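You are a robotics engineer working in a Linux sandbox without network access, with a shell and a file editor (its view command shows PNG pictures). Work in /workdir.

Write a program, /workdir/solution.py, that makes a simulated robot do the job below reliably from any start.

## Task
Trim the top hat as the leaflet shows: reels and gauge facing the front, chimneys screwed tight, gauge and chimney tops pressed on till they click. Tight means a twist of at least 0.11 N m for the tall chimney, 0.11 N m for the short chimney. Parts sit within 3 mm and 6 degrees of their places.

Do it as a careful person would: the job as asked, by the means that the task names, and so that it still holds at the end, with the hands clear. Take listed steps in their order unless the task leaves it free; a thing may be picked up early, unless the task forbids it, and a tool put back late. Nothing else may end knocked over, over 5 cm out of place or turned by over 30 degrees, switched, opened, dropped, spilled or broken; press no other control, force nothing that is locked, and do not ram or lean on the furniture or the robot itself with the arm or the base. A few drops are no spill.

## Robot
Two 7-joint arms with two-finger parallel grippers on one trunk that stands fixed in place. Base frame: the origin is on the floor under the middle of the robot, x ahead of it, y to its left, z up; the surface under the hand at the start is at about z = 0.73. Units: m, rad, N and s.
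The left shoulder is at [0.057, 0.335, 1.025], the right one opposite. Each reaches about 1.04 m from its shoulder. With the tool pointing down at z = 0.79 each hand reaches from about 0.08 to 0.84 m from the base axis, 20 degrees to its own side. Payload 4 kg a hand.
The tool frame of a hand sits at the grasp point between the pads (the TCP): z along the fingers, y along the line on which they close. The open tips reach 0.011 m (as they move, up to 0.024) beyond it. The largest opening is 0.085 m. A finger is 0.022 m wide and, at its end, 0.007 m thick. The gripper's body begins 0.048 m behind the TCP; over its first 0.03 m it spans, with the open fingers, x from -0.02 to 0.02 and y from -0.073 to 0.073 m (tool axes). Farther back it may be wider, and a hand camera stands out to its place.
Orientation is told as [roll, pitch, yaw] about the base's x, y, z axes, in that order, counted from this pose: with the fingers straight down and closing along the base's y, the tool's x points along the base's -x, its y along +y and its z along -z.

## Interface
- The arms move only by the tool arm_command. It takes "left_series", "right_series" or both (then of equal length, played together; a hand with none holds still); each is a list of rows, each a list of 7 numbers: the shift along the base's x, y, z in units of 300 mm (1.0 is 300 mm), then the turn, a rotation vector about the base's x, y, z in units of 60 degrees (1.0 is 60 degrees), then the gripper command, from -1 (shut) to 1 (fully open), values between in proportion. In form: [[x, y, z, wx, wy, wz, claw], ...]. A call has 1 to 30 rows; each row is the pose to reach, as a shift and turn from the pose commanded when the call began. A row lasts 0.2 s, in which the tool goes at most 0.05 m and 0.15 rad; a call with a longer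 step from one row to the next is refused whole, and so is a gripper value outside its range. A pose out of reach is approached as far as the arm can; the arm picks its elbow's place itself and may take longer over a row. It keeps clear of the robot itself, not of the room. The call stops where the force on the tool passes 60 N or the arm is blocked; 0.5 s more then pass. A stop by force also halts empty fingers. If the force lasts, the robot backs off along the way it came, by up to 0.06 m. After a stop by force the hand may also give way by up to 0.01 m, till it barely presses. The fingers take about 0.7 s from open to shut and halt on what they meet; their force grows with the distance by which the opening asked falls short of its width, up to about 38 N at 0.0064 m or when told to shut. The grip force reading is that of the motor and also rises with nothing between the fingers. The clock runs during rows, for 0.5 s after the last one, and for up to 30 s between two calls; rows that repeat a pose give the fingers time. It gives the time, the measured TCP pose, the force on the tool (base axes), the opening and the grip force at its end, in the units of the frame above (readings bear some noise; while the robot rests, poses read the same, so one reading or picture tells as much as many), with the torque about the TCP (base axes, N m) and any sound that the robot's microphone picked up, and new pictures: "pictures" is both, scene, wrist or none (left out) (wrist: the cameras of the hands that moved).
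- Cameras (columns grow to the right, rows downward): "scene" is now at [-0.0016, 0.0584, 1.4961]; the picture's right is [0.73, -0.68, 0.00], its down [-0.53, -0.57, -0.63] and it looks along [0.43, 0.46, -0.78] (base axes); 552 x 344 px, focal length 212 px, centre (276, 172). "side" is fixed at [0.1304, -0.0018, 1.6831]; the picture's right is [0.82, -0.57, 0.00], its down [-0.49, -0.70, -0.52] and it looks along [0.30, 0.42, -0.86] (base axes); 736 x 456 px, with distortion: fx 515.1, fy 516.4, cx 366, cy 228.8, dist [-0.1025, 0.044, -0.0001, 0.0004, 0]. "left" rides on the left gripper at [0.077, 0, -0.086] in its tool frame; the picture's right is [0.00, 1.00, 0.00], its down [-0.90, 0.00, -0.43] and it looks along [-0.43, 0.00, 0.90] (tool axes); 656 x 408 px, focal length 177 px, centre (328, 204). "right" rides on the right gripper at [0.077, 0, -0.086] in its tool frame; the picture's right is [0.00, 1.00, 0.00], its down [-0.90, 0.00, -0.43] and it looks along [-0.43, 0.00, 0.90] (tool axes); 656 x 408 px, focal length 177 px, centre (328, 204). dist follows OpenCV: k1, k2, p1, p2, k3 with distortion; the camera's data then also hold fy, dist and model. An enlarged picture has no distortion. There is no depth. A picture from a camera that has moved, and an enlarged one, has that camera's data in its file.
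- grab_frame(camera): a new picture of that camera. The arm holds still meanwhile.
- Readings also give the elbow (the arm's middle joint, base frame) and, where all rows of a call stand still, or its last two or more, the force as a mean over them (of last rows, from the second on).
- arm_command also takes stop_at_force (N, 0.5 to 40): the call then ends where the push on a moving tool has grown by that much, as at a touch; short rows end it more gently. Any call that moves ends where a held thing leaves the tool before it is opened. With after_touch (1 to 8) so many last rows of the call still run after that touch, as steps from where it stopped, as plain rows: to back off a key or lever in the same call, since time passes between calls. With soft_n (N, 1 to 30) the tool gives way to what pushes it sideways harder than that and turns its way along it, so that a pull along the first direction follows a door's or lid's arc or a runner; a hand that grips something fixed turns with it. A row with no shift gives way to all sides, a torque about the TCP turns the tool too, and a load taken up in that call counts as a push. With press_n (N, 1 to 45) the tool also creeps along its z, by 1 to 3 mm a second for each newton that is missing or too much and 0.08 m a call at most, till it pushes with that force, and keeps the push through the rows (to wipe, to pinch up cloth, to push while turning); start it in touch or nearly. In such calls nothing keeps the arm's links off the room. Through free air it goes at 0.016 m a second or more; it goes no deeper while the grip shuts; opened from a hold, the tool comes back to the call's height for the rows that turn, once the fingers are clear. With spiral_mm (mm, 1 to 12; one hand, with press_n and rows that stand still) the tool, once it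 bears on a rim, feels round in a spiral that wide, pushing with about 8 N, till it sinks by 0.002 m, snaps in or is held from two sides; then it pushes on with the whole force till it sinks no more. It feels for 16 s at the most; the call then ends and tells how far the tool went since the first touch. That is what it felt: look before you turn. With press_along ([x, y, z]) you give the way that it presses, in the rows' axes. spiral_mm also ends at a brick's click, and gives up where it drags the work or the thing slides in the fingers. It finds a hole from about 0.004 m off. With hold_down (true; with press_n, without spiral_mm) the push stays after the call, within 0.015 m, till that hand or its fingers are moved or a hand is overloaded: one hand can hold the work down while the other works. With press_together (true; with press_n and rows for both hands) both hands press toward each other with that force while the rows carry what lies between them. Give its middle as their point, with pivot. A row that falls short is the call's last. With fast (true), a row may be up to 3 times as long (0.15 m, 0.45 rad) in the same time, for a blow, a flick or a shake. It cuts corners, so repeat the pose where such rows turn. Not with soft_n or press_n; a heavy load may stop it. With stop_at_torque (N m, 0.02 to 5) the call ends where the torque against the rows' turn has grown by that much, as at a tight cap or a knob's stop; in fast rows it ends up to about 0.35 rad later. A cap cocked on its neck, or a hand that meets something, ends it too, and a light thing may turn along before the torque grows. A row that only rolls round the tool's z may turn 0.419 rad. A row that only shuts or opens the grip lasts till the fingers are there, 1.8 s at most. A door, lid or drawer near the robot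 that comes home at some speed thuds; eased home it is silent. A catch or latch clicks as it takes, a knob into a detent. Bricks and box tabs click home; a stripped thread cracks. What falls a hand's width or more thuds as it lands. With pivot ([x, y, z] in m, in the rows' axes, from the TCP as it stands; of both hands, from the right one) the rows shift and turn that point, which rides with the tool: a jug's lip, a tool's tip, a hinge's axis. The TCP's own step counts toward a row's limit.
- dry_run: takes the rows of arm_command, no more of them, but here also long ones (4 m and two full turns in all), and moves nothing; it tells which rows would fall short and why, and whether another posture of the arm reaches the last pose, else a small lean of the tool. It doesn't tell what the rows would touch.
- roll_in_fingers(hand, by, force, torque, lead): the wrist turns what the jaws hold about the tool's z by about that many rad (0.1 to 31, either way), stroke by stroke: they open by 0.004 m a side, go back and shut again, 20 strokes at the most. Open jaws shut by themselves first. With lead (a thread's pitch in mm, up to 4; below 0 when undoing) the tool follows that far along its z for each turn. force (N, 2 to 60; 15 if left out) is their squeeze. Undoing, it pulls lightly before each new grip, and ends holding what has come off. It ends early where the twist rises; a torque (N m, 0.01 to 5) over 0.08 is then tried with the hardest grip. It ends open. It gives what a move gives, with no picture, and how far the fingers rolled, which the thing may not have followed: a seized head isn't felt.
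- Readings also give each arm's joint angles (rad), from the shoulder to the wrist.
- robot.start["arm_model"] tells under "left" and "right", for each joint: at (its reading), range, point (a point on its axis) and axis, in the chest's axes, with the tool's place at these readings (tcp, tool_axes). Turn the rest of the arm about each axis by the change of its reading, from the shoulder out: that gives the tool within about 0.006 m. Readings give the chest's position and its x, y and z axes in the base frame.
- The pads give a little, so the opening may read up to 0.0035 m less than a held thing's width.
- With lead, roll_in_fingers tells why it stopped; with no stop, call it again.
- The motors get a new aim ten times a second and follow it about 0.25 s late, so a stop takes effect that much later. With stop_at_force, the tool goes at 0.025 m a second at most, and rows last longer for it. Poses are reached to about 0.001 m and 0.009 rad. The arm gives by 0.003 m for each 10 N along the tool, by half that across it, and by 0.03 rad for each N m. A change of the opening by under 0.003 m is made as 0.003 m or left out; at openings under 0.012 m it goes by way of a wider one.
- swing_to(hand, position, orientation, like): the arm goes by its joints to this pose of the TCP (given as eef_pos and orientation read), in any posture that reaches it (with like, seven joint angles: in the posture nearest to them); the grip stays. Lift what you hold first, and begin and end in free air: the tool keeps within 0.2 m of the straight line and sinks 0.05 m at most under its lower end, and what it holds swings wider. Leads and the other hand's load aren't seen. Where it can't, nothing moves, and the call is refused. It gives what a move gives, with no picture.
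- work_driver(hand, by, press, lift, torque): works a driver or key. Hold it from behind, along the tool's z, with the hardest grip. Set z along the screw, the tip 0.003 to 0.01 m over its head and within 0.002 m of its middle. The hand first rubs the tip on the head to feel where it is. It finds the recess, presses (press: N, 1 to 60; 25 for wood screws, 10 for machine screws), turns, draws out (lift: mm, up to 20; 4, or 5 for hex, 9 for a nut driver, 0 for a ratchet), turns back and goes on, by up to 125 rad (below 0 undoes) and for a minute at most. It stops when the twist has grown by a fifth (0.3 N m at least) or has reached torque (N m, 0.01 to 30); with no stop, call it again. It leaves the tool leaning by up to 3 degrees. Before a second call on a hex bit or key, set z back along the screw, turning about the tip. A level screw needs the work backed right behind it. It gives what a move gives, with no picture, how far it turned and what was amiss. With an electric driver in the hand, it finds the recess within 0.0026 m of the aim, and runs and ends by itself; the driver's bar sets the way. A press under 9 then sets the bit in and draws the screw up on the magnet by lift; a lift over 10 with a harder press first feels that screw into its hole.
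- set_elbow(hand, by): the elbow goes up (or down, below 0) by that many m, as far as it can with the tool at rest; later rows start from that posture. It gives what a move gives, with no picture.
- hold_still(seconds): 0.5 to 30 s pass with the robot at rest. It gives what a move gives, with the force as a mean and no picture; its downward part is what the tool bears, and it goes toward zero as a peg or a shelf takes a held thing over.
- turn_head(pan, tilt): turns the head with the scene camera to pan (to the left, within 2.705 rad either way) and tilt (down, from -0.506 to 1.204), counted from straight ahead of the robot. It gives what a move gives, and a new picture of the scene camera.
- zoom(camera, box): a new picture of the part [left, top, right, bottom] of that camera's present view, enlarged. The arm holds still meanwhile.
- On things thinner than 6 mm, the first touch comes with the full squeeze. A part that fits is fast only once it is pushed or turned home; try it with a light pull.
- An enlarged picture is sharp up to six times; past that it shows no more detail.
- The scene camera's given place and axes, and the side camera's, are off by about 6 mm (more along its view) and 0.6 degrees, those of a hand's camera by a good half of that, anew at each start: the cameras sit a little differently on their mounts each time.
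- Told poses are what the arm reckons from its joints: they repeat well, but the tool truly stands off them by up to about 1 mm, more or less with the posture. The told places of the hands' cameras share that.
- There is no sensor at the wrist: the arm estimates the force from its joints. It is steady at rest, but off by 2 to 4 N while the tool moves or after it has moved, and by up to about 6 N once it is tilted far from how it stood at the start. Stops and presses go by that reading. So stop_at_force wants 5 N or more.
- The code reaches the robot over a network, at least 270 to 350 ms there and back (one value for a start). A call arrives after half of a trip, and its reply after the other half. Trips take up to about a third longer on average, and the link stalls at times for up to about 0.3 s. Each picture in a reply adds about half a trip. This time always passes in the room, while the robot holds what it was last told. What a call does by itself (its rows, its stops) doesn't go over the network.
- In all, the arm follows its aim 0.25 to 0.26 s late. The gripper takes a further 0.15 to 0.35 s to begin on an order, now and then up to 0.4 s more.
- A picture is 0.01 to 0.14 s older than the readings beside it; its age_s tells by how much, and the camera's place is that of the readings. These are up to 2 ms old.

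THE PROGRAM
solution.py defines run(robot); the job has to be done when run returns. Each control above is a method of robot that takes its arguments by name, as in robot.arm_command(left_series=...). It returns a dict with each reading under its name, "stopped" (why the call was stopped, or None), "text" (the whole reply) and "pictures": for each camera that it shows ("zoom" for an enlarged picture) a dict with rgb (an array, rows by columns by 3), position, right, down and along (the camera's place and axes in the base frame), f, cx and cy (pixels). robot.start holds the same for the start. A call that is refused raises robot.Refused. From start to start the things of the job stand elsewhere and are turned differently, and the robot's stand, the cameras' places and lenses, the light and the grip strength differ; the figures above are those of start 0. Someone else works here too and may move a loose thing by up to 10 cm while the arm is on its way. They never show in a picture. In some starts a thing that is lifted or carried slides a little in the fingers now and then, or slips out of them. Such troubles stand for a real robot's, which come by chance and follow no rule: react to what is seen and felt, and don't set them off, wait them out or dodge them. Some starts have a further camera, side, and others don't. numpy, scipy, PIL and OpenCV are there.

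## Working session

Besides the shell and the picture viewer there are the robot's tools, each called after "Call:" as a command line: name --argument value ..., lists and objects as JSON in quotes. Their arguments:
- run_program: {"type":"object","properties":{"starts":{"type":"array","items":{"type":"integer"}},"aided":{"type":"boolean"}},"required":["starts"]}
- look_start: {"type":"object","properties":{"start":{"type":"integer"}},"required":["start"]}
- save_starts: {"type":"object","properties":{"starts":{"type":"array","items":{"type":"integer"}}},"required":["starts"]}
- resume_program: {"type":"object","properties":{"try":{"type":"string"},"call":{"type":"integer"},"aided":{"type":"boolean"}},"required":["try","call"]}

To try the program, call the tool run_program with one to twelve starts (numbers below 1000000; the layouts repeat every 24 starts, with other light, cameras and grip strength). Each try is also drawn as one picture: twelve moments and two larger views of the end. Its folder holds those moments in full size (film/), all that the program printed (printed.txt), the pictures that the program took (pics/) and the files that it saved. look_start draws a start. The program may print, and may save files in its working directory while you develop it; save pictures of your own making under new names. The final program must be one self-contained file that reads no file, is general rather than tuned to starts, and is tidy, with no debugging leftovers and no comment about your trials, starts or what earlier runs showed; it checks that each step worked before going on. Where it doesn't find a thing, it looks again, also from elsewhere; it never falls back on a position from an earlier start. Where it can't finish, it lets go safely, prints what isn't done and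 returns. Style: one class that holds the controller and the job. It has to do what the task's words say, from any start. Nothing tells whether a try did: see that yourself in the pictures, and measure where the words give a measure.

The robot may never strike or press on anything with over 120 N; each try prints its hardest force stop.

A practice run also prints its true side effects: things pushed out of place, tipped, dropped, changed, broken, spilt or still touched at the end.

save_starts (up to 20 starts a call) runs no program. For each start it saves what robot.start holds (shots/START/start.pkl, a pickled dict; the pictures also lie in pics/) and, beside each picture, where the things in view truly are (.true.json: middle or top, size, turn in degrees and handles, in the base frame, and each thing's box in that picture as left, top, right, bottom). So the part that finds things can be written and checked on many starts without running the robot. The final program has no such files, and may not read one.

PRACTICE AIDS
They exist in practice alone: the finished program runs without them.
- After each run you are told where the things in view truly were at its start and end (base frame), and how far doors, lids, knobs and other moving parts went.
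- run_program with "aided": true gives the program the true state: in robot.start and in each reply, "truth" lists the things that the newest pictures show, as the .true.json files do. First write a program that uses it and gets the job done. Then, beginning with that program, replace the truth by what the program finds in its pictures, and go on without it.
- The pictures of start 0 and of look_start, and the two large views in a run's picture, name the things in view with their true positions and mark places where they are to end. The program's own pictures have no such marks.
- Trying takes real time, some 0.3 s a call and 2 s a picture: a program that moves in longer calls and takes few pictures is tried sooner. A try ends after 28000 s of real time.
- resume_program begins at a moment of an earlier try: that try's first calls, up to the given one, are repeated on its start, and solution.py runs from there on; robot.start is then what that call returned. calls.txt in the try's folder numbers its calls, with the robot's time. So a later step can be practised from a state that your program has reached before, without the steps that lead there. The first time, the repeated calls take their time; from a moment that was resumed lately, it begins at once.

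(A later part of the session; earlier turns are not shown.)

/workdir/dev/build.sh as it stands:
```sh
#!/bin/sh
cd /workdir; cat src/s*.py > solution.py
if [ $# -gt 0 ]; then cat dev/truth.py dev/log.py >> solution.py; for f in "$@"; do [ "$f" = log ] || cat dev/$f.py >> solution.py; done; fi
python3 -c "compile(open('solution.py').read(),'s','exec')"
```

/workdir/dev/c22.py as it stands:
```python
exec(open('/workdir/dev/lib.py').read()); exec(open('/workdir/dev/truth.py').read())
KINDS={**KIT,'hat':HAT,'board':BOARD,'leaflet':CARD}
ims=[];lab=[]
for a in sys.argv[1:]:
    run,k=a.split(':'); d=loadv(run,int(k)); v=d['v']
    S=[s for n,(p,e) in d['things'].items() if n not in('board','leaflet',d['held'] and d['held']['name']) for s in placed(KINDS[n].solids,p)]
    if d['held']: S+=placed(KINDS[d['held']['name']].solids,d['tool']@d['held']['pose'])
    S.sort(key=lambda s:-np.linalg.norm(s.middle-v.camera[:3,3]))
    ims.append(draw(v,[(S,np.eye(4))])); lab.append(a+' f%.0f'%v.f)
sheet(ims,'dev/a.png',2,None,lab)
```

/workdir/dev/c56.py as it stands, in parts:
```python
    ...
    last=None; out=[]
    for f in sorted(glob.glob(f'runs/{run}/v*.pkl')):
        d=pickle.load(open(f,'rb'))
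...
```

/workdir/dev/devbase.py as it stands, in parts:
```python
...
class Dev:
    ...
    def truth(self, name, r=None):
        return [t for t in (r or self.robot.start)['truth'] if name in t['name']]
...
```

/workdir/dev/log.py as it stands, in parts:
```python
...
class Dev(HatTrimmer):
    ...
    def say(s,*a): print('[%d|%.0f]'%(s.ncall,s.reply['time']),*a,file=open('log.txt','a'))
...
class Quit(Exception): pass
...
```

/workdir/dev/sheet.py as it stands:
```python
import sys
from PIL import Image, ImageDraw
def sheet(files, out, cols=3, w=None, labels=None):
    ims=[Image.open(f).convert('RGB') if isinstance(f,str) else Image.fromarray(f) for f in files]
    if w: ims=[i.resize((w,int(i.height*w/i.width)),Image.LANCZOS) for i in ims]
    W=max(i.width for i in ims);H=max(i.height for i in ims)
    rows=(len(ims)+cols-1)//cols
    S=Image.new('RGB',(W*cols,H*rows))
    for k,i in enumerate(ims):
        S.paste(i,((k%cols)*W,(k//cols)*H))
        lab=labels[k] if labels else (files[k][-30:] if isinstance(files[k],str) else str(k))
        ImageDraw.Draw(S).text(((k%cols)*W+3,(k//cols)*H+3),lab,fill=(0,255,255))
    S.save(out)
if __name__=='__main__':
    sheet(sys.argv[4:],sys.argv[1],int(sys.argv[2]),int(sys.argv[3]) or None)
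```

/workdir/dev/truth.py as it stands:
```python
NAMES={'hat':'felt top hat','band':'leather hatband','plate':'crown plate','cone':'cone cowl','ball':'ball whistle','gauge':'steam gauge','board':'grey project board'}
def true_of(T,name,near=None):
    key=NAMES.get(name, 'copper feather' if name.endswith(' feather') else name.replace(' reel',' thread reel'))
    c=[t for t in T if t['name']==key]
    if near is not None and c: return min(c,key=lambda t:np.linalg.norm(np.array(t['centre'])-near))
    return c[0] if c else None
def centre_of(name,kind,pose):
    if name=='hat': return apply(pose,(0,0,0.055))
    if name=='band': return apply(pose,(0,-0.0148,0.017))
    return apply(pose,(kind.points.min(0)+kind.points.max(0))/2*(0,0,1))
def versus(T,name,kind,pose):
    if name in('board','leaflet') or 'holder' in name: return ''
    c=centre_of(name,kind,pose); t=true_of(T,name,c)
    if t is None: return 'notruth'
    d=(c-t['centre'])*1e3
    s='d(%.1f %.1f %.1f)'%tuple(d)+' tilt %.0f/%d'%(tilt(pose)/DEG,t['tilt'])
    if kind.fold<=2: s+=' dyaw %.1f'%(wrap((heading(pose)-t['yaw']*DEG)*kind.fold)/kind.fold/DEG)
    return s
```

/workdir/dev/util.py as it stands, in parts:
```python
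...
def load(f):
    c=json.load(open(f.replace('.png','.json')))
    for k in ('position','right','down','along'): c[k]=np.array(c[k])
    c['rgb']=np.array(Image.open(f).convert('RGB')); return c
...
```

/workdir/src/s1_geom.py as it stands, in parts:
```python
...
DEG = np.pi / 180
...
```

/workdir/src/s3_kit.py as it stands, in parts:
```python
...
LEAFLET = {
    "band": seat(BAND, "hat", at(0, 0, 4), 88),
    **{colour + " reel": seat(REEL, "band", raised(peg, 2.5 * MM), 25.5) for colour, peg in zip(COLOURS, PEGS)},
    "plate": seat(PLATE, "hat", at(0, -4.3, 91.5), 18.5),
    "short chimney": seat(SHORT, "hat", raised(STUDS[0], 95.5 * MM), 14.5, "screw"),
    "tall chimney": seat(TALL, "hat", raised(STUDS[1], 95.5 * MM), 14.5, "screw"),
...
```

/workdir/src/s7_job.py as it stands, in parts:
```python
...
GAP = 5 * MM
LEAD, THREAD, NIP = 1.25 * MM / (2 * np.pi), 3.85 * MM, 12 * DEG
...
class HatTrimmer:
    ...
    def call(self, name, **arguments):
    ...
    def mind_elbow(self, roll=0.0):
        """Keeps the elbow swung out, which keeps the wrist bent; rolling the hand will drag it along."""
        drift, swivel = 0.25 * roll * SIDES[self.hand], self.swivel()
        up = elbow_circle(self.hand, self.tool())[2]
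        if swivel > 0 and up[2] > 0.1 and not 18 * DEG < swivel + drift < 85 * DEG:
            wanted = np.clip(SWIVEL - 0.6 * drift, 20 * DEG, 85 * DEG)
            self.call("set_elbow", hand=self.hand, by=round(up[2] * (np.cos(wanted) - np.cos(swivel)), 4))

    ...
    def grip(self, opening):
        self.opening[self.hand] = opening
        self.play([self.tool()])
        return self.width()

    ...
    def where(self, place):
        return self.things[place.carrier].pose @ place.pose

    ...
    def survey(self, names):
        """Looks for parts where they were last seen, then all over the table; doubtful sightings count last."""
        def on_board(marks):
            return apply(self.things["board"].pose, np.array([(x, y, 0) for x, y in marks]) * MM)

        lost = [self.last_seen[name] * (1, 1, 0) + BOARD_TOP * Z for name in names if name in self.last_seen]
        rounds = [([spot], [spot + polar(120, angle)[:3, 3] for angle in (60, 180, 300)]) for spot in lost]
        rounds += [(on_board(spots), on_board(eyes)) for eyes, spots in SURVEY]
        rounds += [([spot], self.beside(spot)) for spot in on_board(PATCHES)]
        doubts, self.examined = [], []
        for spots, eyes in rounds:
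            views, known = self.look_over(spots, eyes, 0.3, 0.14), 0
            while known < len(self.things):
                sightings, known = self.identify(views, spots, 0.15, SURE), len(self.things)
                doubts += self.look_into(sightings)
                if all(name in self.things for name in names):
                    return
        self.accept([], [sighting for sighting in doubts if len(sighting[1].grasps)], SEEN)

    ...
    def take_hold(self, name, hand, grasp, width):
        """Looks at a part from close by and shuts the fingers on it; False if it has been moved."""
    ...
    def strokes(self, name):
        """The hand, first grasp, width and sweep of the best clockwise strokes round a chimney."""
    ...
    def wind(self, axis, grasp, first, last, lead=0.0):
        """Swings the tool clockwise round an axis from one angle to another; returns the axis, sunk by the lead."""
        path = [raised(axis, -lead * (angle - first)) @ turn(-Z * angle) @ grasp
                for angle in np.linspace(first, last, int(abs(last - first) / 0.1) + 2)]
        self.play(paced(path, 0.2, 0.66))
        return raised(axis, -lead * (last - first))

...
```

```bash
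cd /workdir; cat > dev/c61.py <<'EOF'
exec(open('/workdir/dev/lib.py').read()); exec(open('/workdir/dev/truth.py').read())
run=sys.argv[1]; last={}
for f in sorted(glob.glob(f'runs/{run}/v*.pkl')):
    d=pickle.load(open(f,'rb'))
    for n in sys.argv[2:]:
        t=true_of(d['truth'],n)
        if t and (n not in last or np.linalg.norm(np.subtract(t['centre'],last[n]['centre']))>0.003 or abs(t['tilt']-last[n]['tilt'])>2):
            print(f[-7:-4],'call',d['call'],n,t['centre'],t['yaw'],t['tilt'],'last seen',last.get(n,{}).get('k'),d['by'][:3]); last[n]=t
        if t: last[n]['k']=f[-7:-4]
EOF
python3 dev/c61.py 042_start76 hat gauge; OMP_NUM_THREADS=1 python3 dev/c22.py 042_start76:108 042_start76:109 042_start76:179 042_start76:180 042_start76:181 042_start76:188
```

```text
001 call 5 hat [0.788, 0.092, 0.794] -135.0 0 last seen None ['find_hat', 'find_hat', 'get_ready']
001 call 5 gauge [0.748, -0.121, 0.769] -135.0 0 last seen None ['find_hat', 'find_hat', 'get_ready']
064 call 208 hat [0.785, 0.093, 0.794] -137.0 0 last seen 063 ['look_at', 'screw', 'screw']
066 call 215 hat [0.786, 0.089, 0.794] -137.0 0 last seen 065 ['look_at', 'screw', 'screw']
069 call 221 hat [0.785, 0.093, 0.794] -137.0 0 last seen 068 ['look_at', 'screw', 'screw']
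072 call 227 hat [0.786, 0.096, 0.794] -137.0 0 last seen 071 ['look_at', 'screw', 'screw']
075 call 236 hat [0.79, 0.093, 0.795] -137.0 1 last seen 074 ['look_at', 'screw', 'screw']
076 call 238 hat [0.795, 0.089, 0.798] -148.0 2 last seen 075 ['look_at', 'screw', 'screw']
077 call 241 hat [0.795, 0.088, 0.794] -148.0 0 last seen 076 ['look_at', 'screw', 'screw']
091 call 339 hat [0.8, 0.091, 0.797] -150.0 1 last seen 090 ['look_at', 'screw', 'screw']
092 call 341 hat [0.802, 0.097, 0.8] -162.0 2 last seen 091 ['look_at', 'screw', 'screw']
093 call 344 hat [0.804, 0.096, 0.794] -162.0 0 last seen 092 ['look_at', 'screw', 'screw']
095 call 353 hat [0.785, 0.09, 0.794] -117.0 0 last seen 094 ['look_at', 'drag', 'drag']
108 call 407 hat [0.813, 0.124, 0.794] -116.0 0 last seen 107 ['look_at', 'take_hold', 'pick']
108 call 407 gauge [0.78, -0.086, 0.769] -135.0 5 last seen 107 ['look_at', 'take_hold', 'pick']
183 call 567 gauge [0.744, 0.12, 0.901] -119.0 5 last seen 182 ['look_in_hand', 'look_in_hand', 'take_aim']
186 call 575 gauge [0.791, 0.136, 0.864] -118.0 0 last seen 185 ['look_at', 'seating', 'seating']
```

View /workdir/dev/a.png

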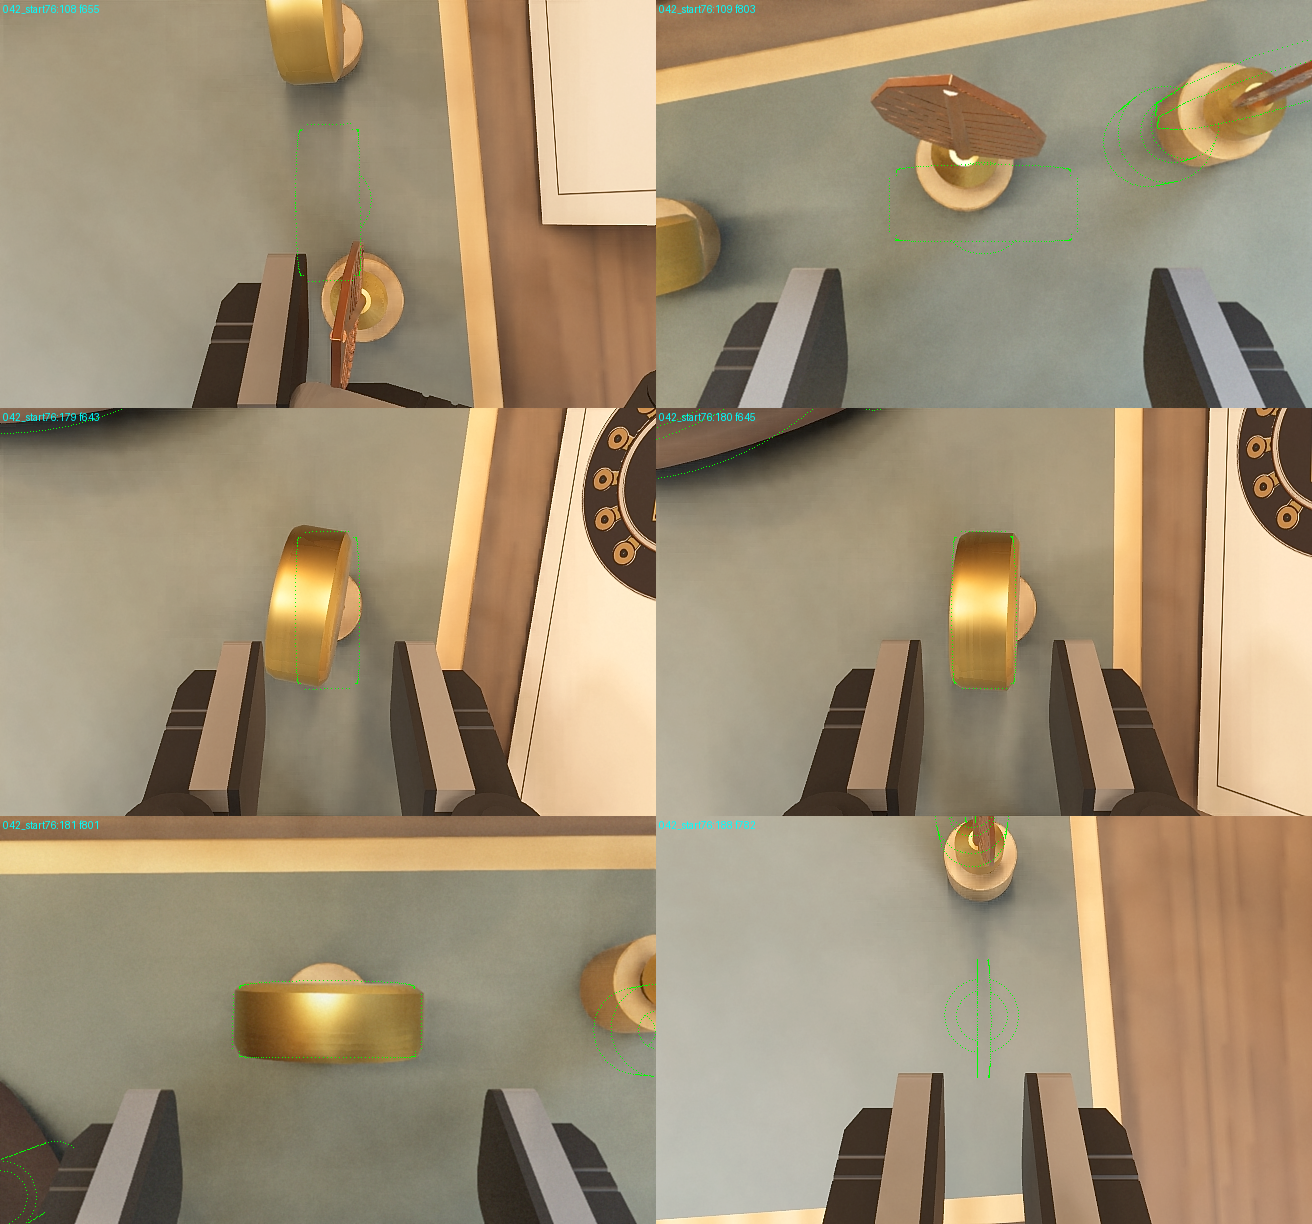

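```bash
cd /workdir; cat > dev/x9.py <<'EOF'

def _screw(s,name):
    thing=s.things[name]; hand,grasp,width,sweep=s.strokes(name); s.tw=[0]
    s.take_hold(name,hand,grasp,width)
    axis,angle=thing.pose,0.0; thing.pose=s.where(LEAFLET[name]); tot=0
    def rep(tag,pic=True):
        r=s.reply; t=h=None
        if pic: s.call('zoom',camera=hand,box=[200,100,460,260]); t=true_of(s.fresh,name); h=true_of(s.fresh,'hat'); p=true_of(s.fresh,'plate')
        s.say(tag,'%.2f'%(tot/2/np.pi),'M',np.round(r[hand+'_moment'],2),'F',np.round(r[hand+'_wrist_force'],1),'w %.1f ff %.0f z %.1f'%(r[hand+'_gripper_width']*1e3,r[hand+'_finger_force'],r[hand+'_eef_pos'][2]*1e3),t and h and ((t['yaw']-h['yaw']+180)%360-180,h['yaw'],t['foot_top_z'][0],p and p['foot_top_z'][0]))
    rep('hold')
    for by in [200*DEG]*5+[10*DEG]*26+[-10*DEG]*5:
        if angle+by>sweep+DEG:
            s.grip(width+2*GAP); rep('open',False); s.wind(axis,grasp,angle,0); s.mind_elbow(angle/2); rep('back',False); s.grip(0); angle=0.0; rep('shut',False)
        axis,angle=s.wind(axis,grasp,angle,angle+by,LEAD),angle+by; tot+=by
        rep('turn')
    s.grip(width+2*GAP); rep('open')
    raise Quit('done')
Dev.screw=_screw
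EOF
sh dev/build.sh log x9
```

```text
(no output)
```

Call:
resume_program --try "042_start73" --call 181 --aided true

```text
start 73: the program ran to its end; ended at 616 s after 100 calls; force stops 0; side effects: none; picture: runs/043_start73/film.png
truly, at the start (base frame, m): felt top hat middle [0.431, 0.545, 0.794], turned -90.0 degrees; leather hatband middle [0.437, 0.915, 0.756], turned -33.0 degrees; red thread reel middle [0.292, 0.268, 0.757], turned -25.0 degrees; yellow thread reel middle [0.306, 0.395, 0.757], turned -90.0 degrees; green thread reel middle [0.311, 0.215, 0.757], turned -90.0 degrees; blue thread reel middle [0.306, 0.335, 0.757], turned -90.0 degrees; purple thread reel middle [0.366, 0.24, 0.757], turned -90.0 degrees; copper feather middle [0.556, 0.29, 0.8], turned -90.0 degrees; copper feather middle [0.556, 0.23, 0.8], turned -90.0 degrees; crown plate middle [0.456, 0.34, 0.748], turned -4.0 degrees; tall chimney middle [0.491, 0.22, 0.773], turned -90.0 degrees; cone cowl middle [0.376, 0.151, 0.751], turned -67.0 degrees; short chimney middle [0.438, 0.213, 0.752], turned -130.0 degrees; ball whistle middle [0.439, 0.148, 0.752], turned -165.0 degrees; steam gauge middle [0.551, 0.365, 0.769], turned -90.0 degrees; grey project board middle [0.431, 0.545, 0.746], turned -90.0 degrees
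truly, at the end (base frame, m): felt top hat middle [0.471, 0.539, 0.794], turned -156.0 degrees; leather hatband middle [0.466, 0.554, 0.76], turned -156.0 degrees; red thread reel middle [0.525, 0.641, 0.764], turned 8.0 degrees; yellow thread reel middle [0.476, 0.654, 0.764], turned -75.0 degrees; green thread reel middle [0.426, 0.644, 0.764], turned -48.0 degrees; blue thread reel middle [0.385, 0.614, 0.764], turned -25.0 degrees; purple thread reel middle [0.361, 0.568, 0.764], turned -179.0 degrees; copper feather middle [0.556, 0.29, 0.8], turned -90.0 degrees; copper feather middle [0.556, 0.23, 0.8], turned -90.0 degrees; crown plate middle [0.47, 0.542, 0.84], turned -156.0 degrees; tall chimney middle [0.491, 0.22, 0.773], turned -90.0 degrees; cone cowl middle [0.376, 0.151, 0.751], turned -67.0 degrees; short chimney middle [0.447, 0.51, 0.857], turned 8.0 degrees; ball whistle middle [0.439, 0.148, 0.752], turned -165.0 degrees; steam gauge middle [0.551, 0.365, 0.769], turned -90.0 degrees; grey project board middle [0.431, 0.545, 0.746], turned -90.0 degrees
resumed from /workdir/runs/042_start73/state_181_4381.pkl 438.4
FAILED done
real 587 s, sim 616 s, pictures 69
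```

```bash
cd /workdir; cut -c1-260 runs/043_start73/log.txt | head -80; cat dev/x9.py
```

```text
[185|450]   locate v69 short chimney True 0.71 0.71 0.69 moved [ 2.9 -2.8  0. ] 0.2 err d(0.6 0.0 0.4) tilt 0/0
[189|458] hold 0.00 M [-0.11  0.1   0.09] F [-1.4 -0.2  2.3] w 27.6 ff 31 z 865.5 (-150.0, -90.0, 0.838, 0.831)
[191|465] turn 0.56 M [ 0.05 -0.1  -0.01] F [-1.3 -0.4  0. ] w 27.6 ff 31 z 864.9 (9.0, -90.0, 0.837, 0.831)
[192|467] open 0.56 M [ 0.04 -0.12 -0.03] F [-1.6 -1.1 -0.2] w 37.7 ff 0 z 865.0 None
[193|474] back 0.56 M [-0.14  0.16 -0.08] F [0.3 0.4 1.7] w 37.7 ff 0 z 864.4 None
[194|475] shut 0.56 M [ 0.05  0.04 -0.1 ] F [ 1.  -0.3  1.7] w 27.6 ff 30 z 864.6 None
[196|482] turn 1.11 M [-0.19 -0.05  0.04] F [-1.5  0.4  2.6] w 27.6 ff 30 z 864.1 (170.0, -90.0, 0.836, 0.831)
[197|484] open 1.11 M [-0.2  -0.06  0.06] F [-1.   0.7  2.6] w 37.7 ff 0 z 864.2 None
[198|490] back 1.11 M [-0.01 -0.01 -0.08] F [-0.9 -0.2  3.3] w 37.7 ff 0 z 864.1 None
[199|492] shut 1.11 M [-0.16 -0.05  0.01] F [-1.8  0.3  2.4] w 27.6 ff 31 z 863.2 None
[201|499] turn 1.67 M [-0.27  0.   -0.03] F [-0.9  0.8  0.6] w 27.1 ff 31 z 862.9 (-30.0, -91.0, 0.836, 0.831)
[202|502] open 1.67 M [-0.21  0.1  -0.06] F [0.  0.7 1.8] w 37.7 ff 0 z 863.7 None
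[203|508] back 1.67 M [-0.12 -0.24 -0.14] F [-1.4 -0.1  1.3] w 37.7 ff 0 z 863.0 None
[204|509] shut 1.67 M [-0.08 -0.27 -0.15] F [-0.8 -0.1  1.3] w 28.1 ff 31 z 863.0 None
[206|516] turn 2.22 M [-0.09 -0.01 -0.06] F [-1.2 -0.5  1.3] w 28.1 ff 30 z 862.4 (130.0, -90.0, 0.835, 0.831)
[207|518] open 2.22 M [-0.03  0.03 -0.04] F [-0.6 -0.7  1.1] w 37.9 ff 0 z 862.4 None
[208|524] back 2.22 M [-0.38 -0.09  0.08] F [-1.   1.3  0.8] w 37.9 ff 0 z 862.9 None
[209|525] shut 2.22 M [-0.33 -0.04  0.06] F [-0.9  1.4  0.9] w 26.4 ff 31 z 863.0 None
[211|532] turn 2.78 M [-0.39 -0.11  0.04] F [-2.2  2.1  0.4] w 26.4 ff 31 z 862.2 (-73.0, -90.0, 0.834, 0.831)
[213|534] turn 2.81 M [-0.2  -0.09  0.01] F [-3.   1.8  4.5] w 26.4 ff 31 z 862.1 (-83.0, -90.0, 0.834, 0.831)
[214|536] open 2.81 M [0.01 0.01 0.04] F [-0.5 -0.1  2. ] w 37.9 ff 0 z 861.2 None
[215|542] back 2.81 M [-0.01  0.2  -0.08] F [ 0.8 -0.3  0.7] w 37.9 ff 0 z 862.7 None
[216|544] shut 2.81 M [ 0.    0.13 -0.16] F [ 2.3 -0.4  2. ] w 26.9 ff 31 z 862.8 None
[218|545] turn 2.83 M [0.06 0.16 0.04] F [ 0.8 -0.5  4.7] w 26.9 ff 31 z 862.8 (-100.0, -90.0, 0.834, 0.831)
[220|547] turn 2.86 M [-0.15  0.23 -0.16] F [0.3 0.2 6.9] w 26.9 ff 31 z 862.7 (-110.0, -90.0, 0.834, 0.831)
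[222|549] turn 2.89 M [-0.32 -0.03 -0.02] F [-1.4  1.2  8.8] w 26.9 ff 30 z 862.7 (-119.0, -90.0, 0.834, 0.831)
[224|551] turn 2.92 M [-0.23  0.04 -0.11] F [-2.4  0.4 12.1] w 26.9 ff 31 z 862.6 (-130.0, -90.0, 0.834, 0.831)
[226|553] turn 2.94 M [-0.11  0.11 -0.03] F [-0.6  1.8 11.3] w 26.4 ff 31 z 862.5 (-140.0, -90.0, 0.834, 0.831)
[228|554] turn 2.97 M [-0.05  0.29  0.08] F [-1.2  1.3 15.6] w 26.4 ff 30 z 862.1 (-148.0, -91.0, 0.834, 0.831)
[230|556] turn 3.00 M [0.07 0.23 0.06] F [-1.1  0.5 15.3] w 26.4 ff 30 z 861.0 (-158.0, -91.0, 0.834, 0.831)
[232|558] turn 3.03 M [-0.08  0.12 -0.06] F [-0.2 -2.3 11.2] w 26.9 ff 31 z 860.5 (-168.0, -91.0, 0.834, 0.831)
[234|560] turn 3.06 M [-0.35  0.1  -0.06] F [ 1.9 -4.4  6. ] w 26.9 ff 31 z 860.2 (-178.0, -91.0, 0.834, 0.831)
[236|562] turn 3.08 M [-0.12 -0.24 -0.05] F [ 0.6 -2.3  3.6] w 26.9 ff 31 z 860.2 (172.0, -91.0, 0.834, 0.831)
[238|564] turn 3.11 M [-0.21 -0.06  0.27] F [-0.7  0.3  1.6] w 26.9 ff 30 z 860.3 (164.0, -92.0, 0.834, 0.831)
[240|567] turn 3.14 M [-0.16  0.   -0.05] F [-2.1 -0.5  2. ] w 26.9 ff 31 z 861.6 (164.0, -101.0, 0.835, 0.832)
[242|569] turn 3.17 M [-0.35  0.16 -0.1 ] F [-0.4  1.9  1.1] w 26.9 ff 31 z 861.7 (164.0, -111.0, 0.835, 0.831)
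[244|571] turn 3.19 M [-0.14  0.18  0.07] F [-0.2  0.2  0.3] w 26.9 ff 31 z 861.3 (164.0, -121.0, 0.835, 0.831)
[246|573] turn 3.22 M [-0.03 -0.1   0.08] F [-2.5 -0.8  1.7] w 26.9 ff 31 z 861.4 (164.0, -131.0, 0.835, 0.831)
[248|575] turn 3.25 M [-0.55  0.14  0.05] F [-0.2  2.3  2.4] w 26.9 ff 31 z 861.5 (164.0, -141.0, 0.835, 0.831)
[250|576] turn 3.28 M [0.13 0.35 0.15] F [-0.4 -1.   0.2] w 26.9 ff 30 z 861.1 (164.0, -151.0, 0.834, 0.831)
[252|578] turn 3.31 M [-0.16  0.24 -0.06] F [-0.5  0.2 -0.7] w 26.9 ff 31 z 861.5 (164.0, -162.0, 0.835, 0.831)
[254|580] turn 3.33 M [-0.11 -0.12  0.13] F [-1.   0.8 -0.2] w 26.9 ff 30 z 860.9 (164.0, -171.0, 0.834, 0.831)
[256|582] turn 3.36 M [-0.09 -0.01  0.11] F [-1.1 -0.1  1.3] w 26.9 ff 30 z 861.3 (164.0, 178.0, 0.835, 0.831)
[258|584] turn 3.39 M [-0.2  -0.14  0.16] F [-1.1  1.2  2.7] w 26.9 ff 31 z 860.7 (164.0, 169.0, 0.834, 0.831)
[259|587] open 3.39 M [-0.14 -0.01 -0.06] F [-0.5  0.6  1.9] w 37.9 ff 0 z 861.4 None
[260|594] back 3.39 M [-0.41  0.09 -0.09] F [-1.   2.2  2.3] w 37.9 ff 0 z 861.0 None
[261|595] shut 3.39 M [-0.42  0.09 -0.07] F [-1.2  1.6  2.3] w 27.6 ff 31 z 861.1 None
[263|597] turn 3.42 M [-0.08  0.2   0.05] F [-1.9  0.1  1.2] w 28.1 ff 30 z 861.1 (164.0, 168.0, 0.834, 0.831)
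[265|599] turn 3.44 M [-0.24 -0.13 -0.04] F [-5.4  0.5  2. ] w 27.6 ff 30 z 860.9 (164.0, 168.0, 0.834, 0.831)
[267|601] turn 3.47 M [-0.27  0.05  0.31] F [-0.6  0.7  1.4] w 26.9 ff 30 z 861.1 (164.0, 168.0, 0.834, 0.831)
[269|602] turn 3.50 M [0.22 0.14 0.31] F [-1.5  0.3  1.3] w 27.6 ff 30 z 861.0 (164.0, 166.0, 0.834, 0.831)
[271|605] turn 3.47 M [-0.1   0.29 -0.18] F [ 0.  -1.9  0.7] w 26.9 ff 31 z 860.8 (164.0, 167.0, 0.834, 0.831)
[273|607] turn 3.44 M [-0.29  0.06 -0.21] F [ 0.1  1.3 -0.1] w 26.4 ff 30 z 861.2 (164.0, 177.0, 0.834, 0.831)
[275|609] turn 3.42 M [-0.21  0.12 -0.19] F [ 0.8 -0.4  0.4] w 26.4 ff 30 z 861.2 (163.0, -173.0, 0.834, 0.831)
[277|611] turn 3.39 M [ 0.02 -0.15 -0.28] F [ 0.5 -0.9  0.1] w 26.9 ff 31 z 861.5 (164.0, -164.0, 0.834, 0.831)
[279|613] turn 3.36 M [-0.44  0.13 -0.04] F [0.7 1.2 1.2] w 26.9 ff 31 z 861.0 (164.0, -156.0, 0.834, 0.831)
[281|616] open 3.36 M [-0.08  0.01  0.02] F [-0.9  1.1  1.5] w 37.9 ff 0 z 861.0 (164.0, -156.0, 0.834, 0.831)

def _screw(s,name):
    thing=s.things[name]; hand,grasp,width,sweep=s.strokes(name); s.tw=[0]
    s.take_hold(name,hand,grasp,width)
    axis,angle=thing.pose,0.0; thing.pose=s.where(LEAFLET[name]); tot=0
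    def rep(tag,pic=True):
        r=s.reply; t=h=None
        if pic: s.call('zoom',camera=hand,box=[200,100,460,260]); t=true_of(s.fresh,name); h=true_of(s.fresh,'hat'); p=true_of(s.fresh,'plate')
        s.say(tag,'%.2f'%(tot/2/np.pi),'M',np.round(r[hand+'_moment'],2),'F',np.round(r[hand+'_wrist_force'],1),'w %.1f ff %.0f z %.1f'%(r[hand+'_gripper_width']*1e3,r[hand+'_finger_force'],r[hand+'_eef_pos'][2]*1e3),t and h and ((t['yaw']-h['yaw']+180)%360-180,h['yaw'],t['foot_top_z'][0],p and p['foot_top_z'][0]))
    rep('hold')
    for by in [200*DEG]*5+[10*DEG]*26+[-10*DEG]*5:
        if angle+by>sweep+DEG:
            s.grip(width+2*GAP); rep('open',False); s.wind(axis,grasp,angle,0); s.mind_elbow(angle/2); rep('back',False); s.grip(0); angle=0.0; rep('shut',False)
        axis,angle=s.wind(axis,grasp,angle,angle+by,LEAD),angle+by; tot+=by
        rep('turn')
    s.grip(width+2*GAP); rep('open')
    raise Quit('done')
Dev.screw=_screw
```

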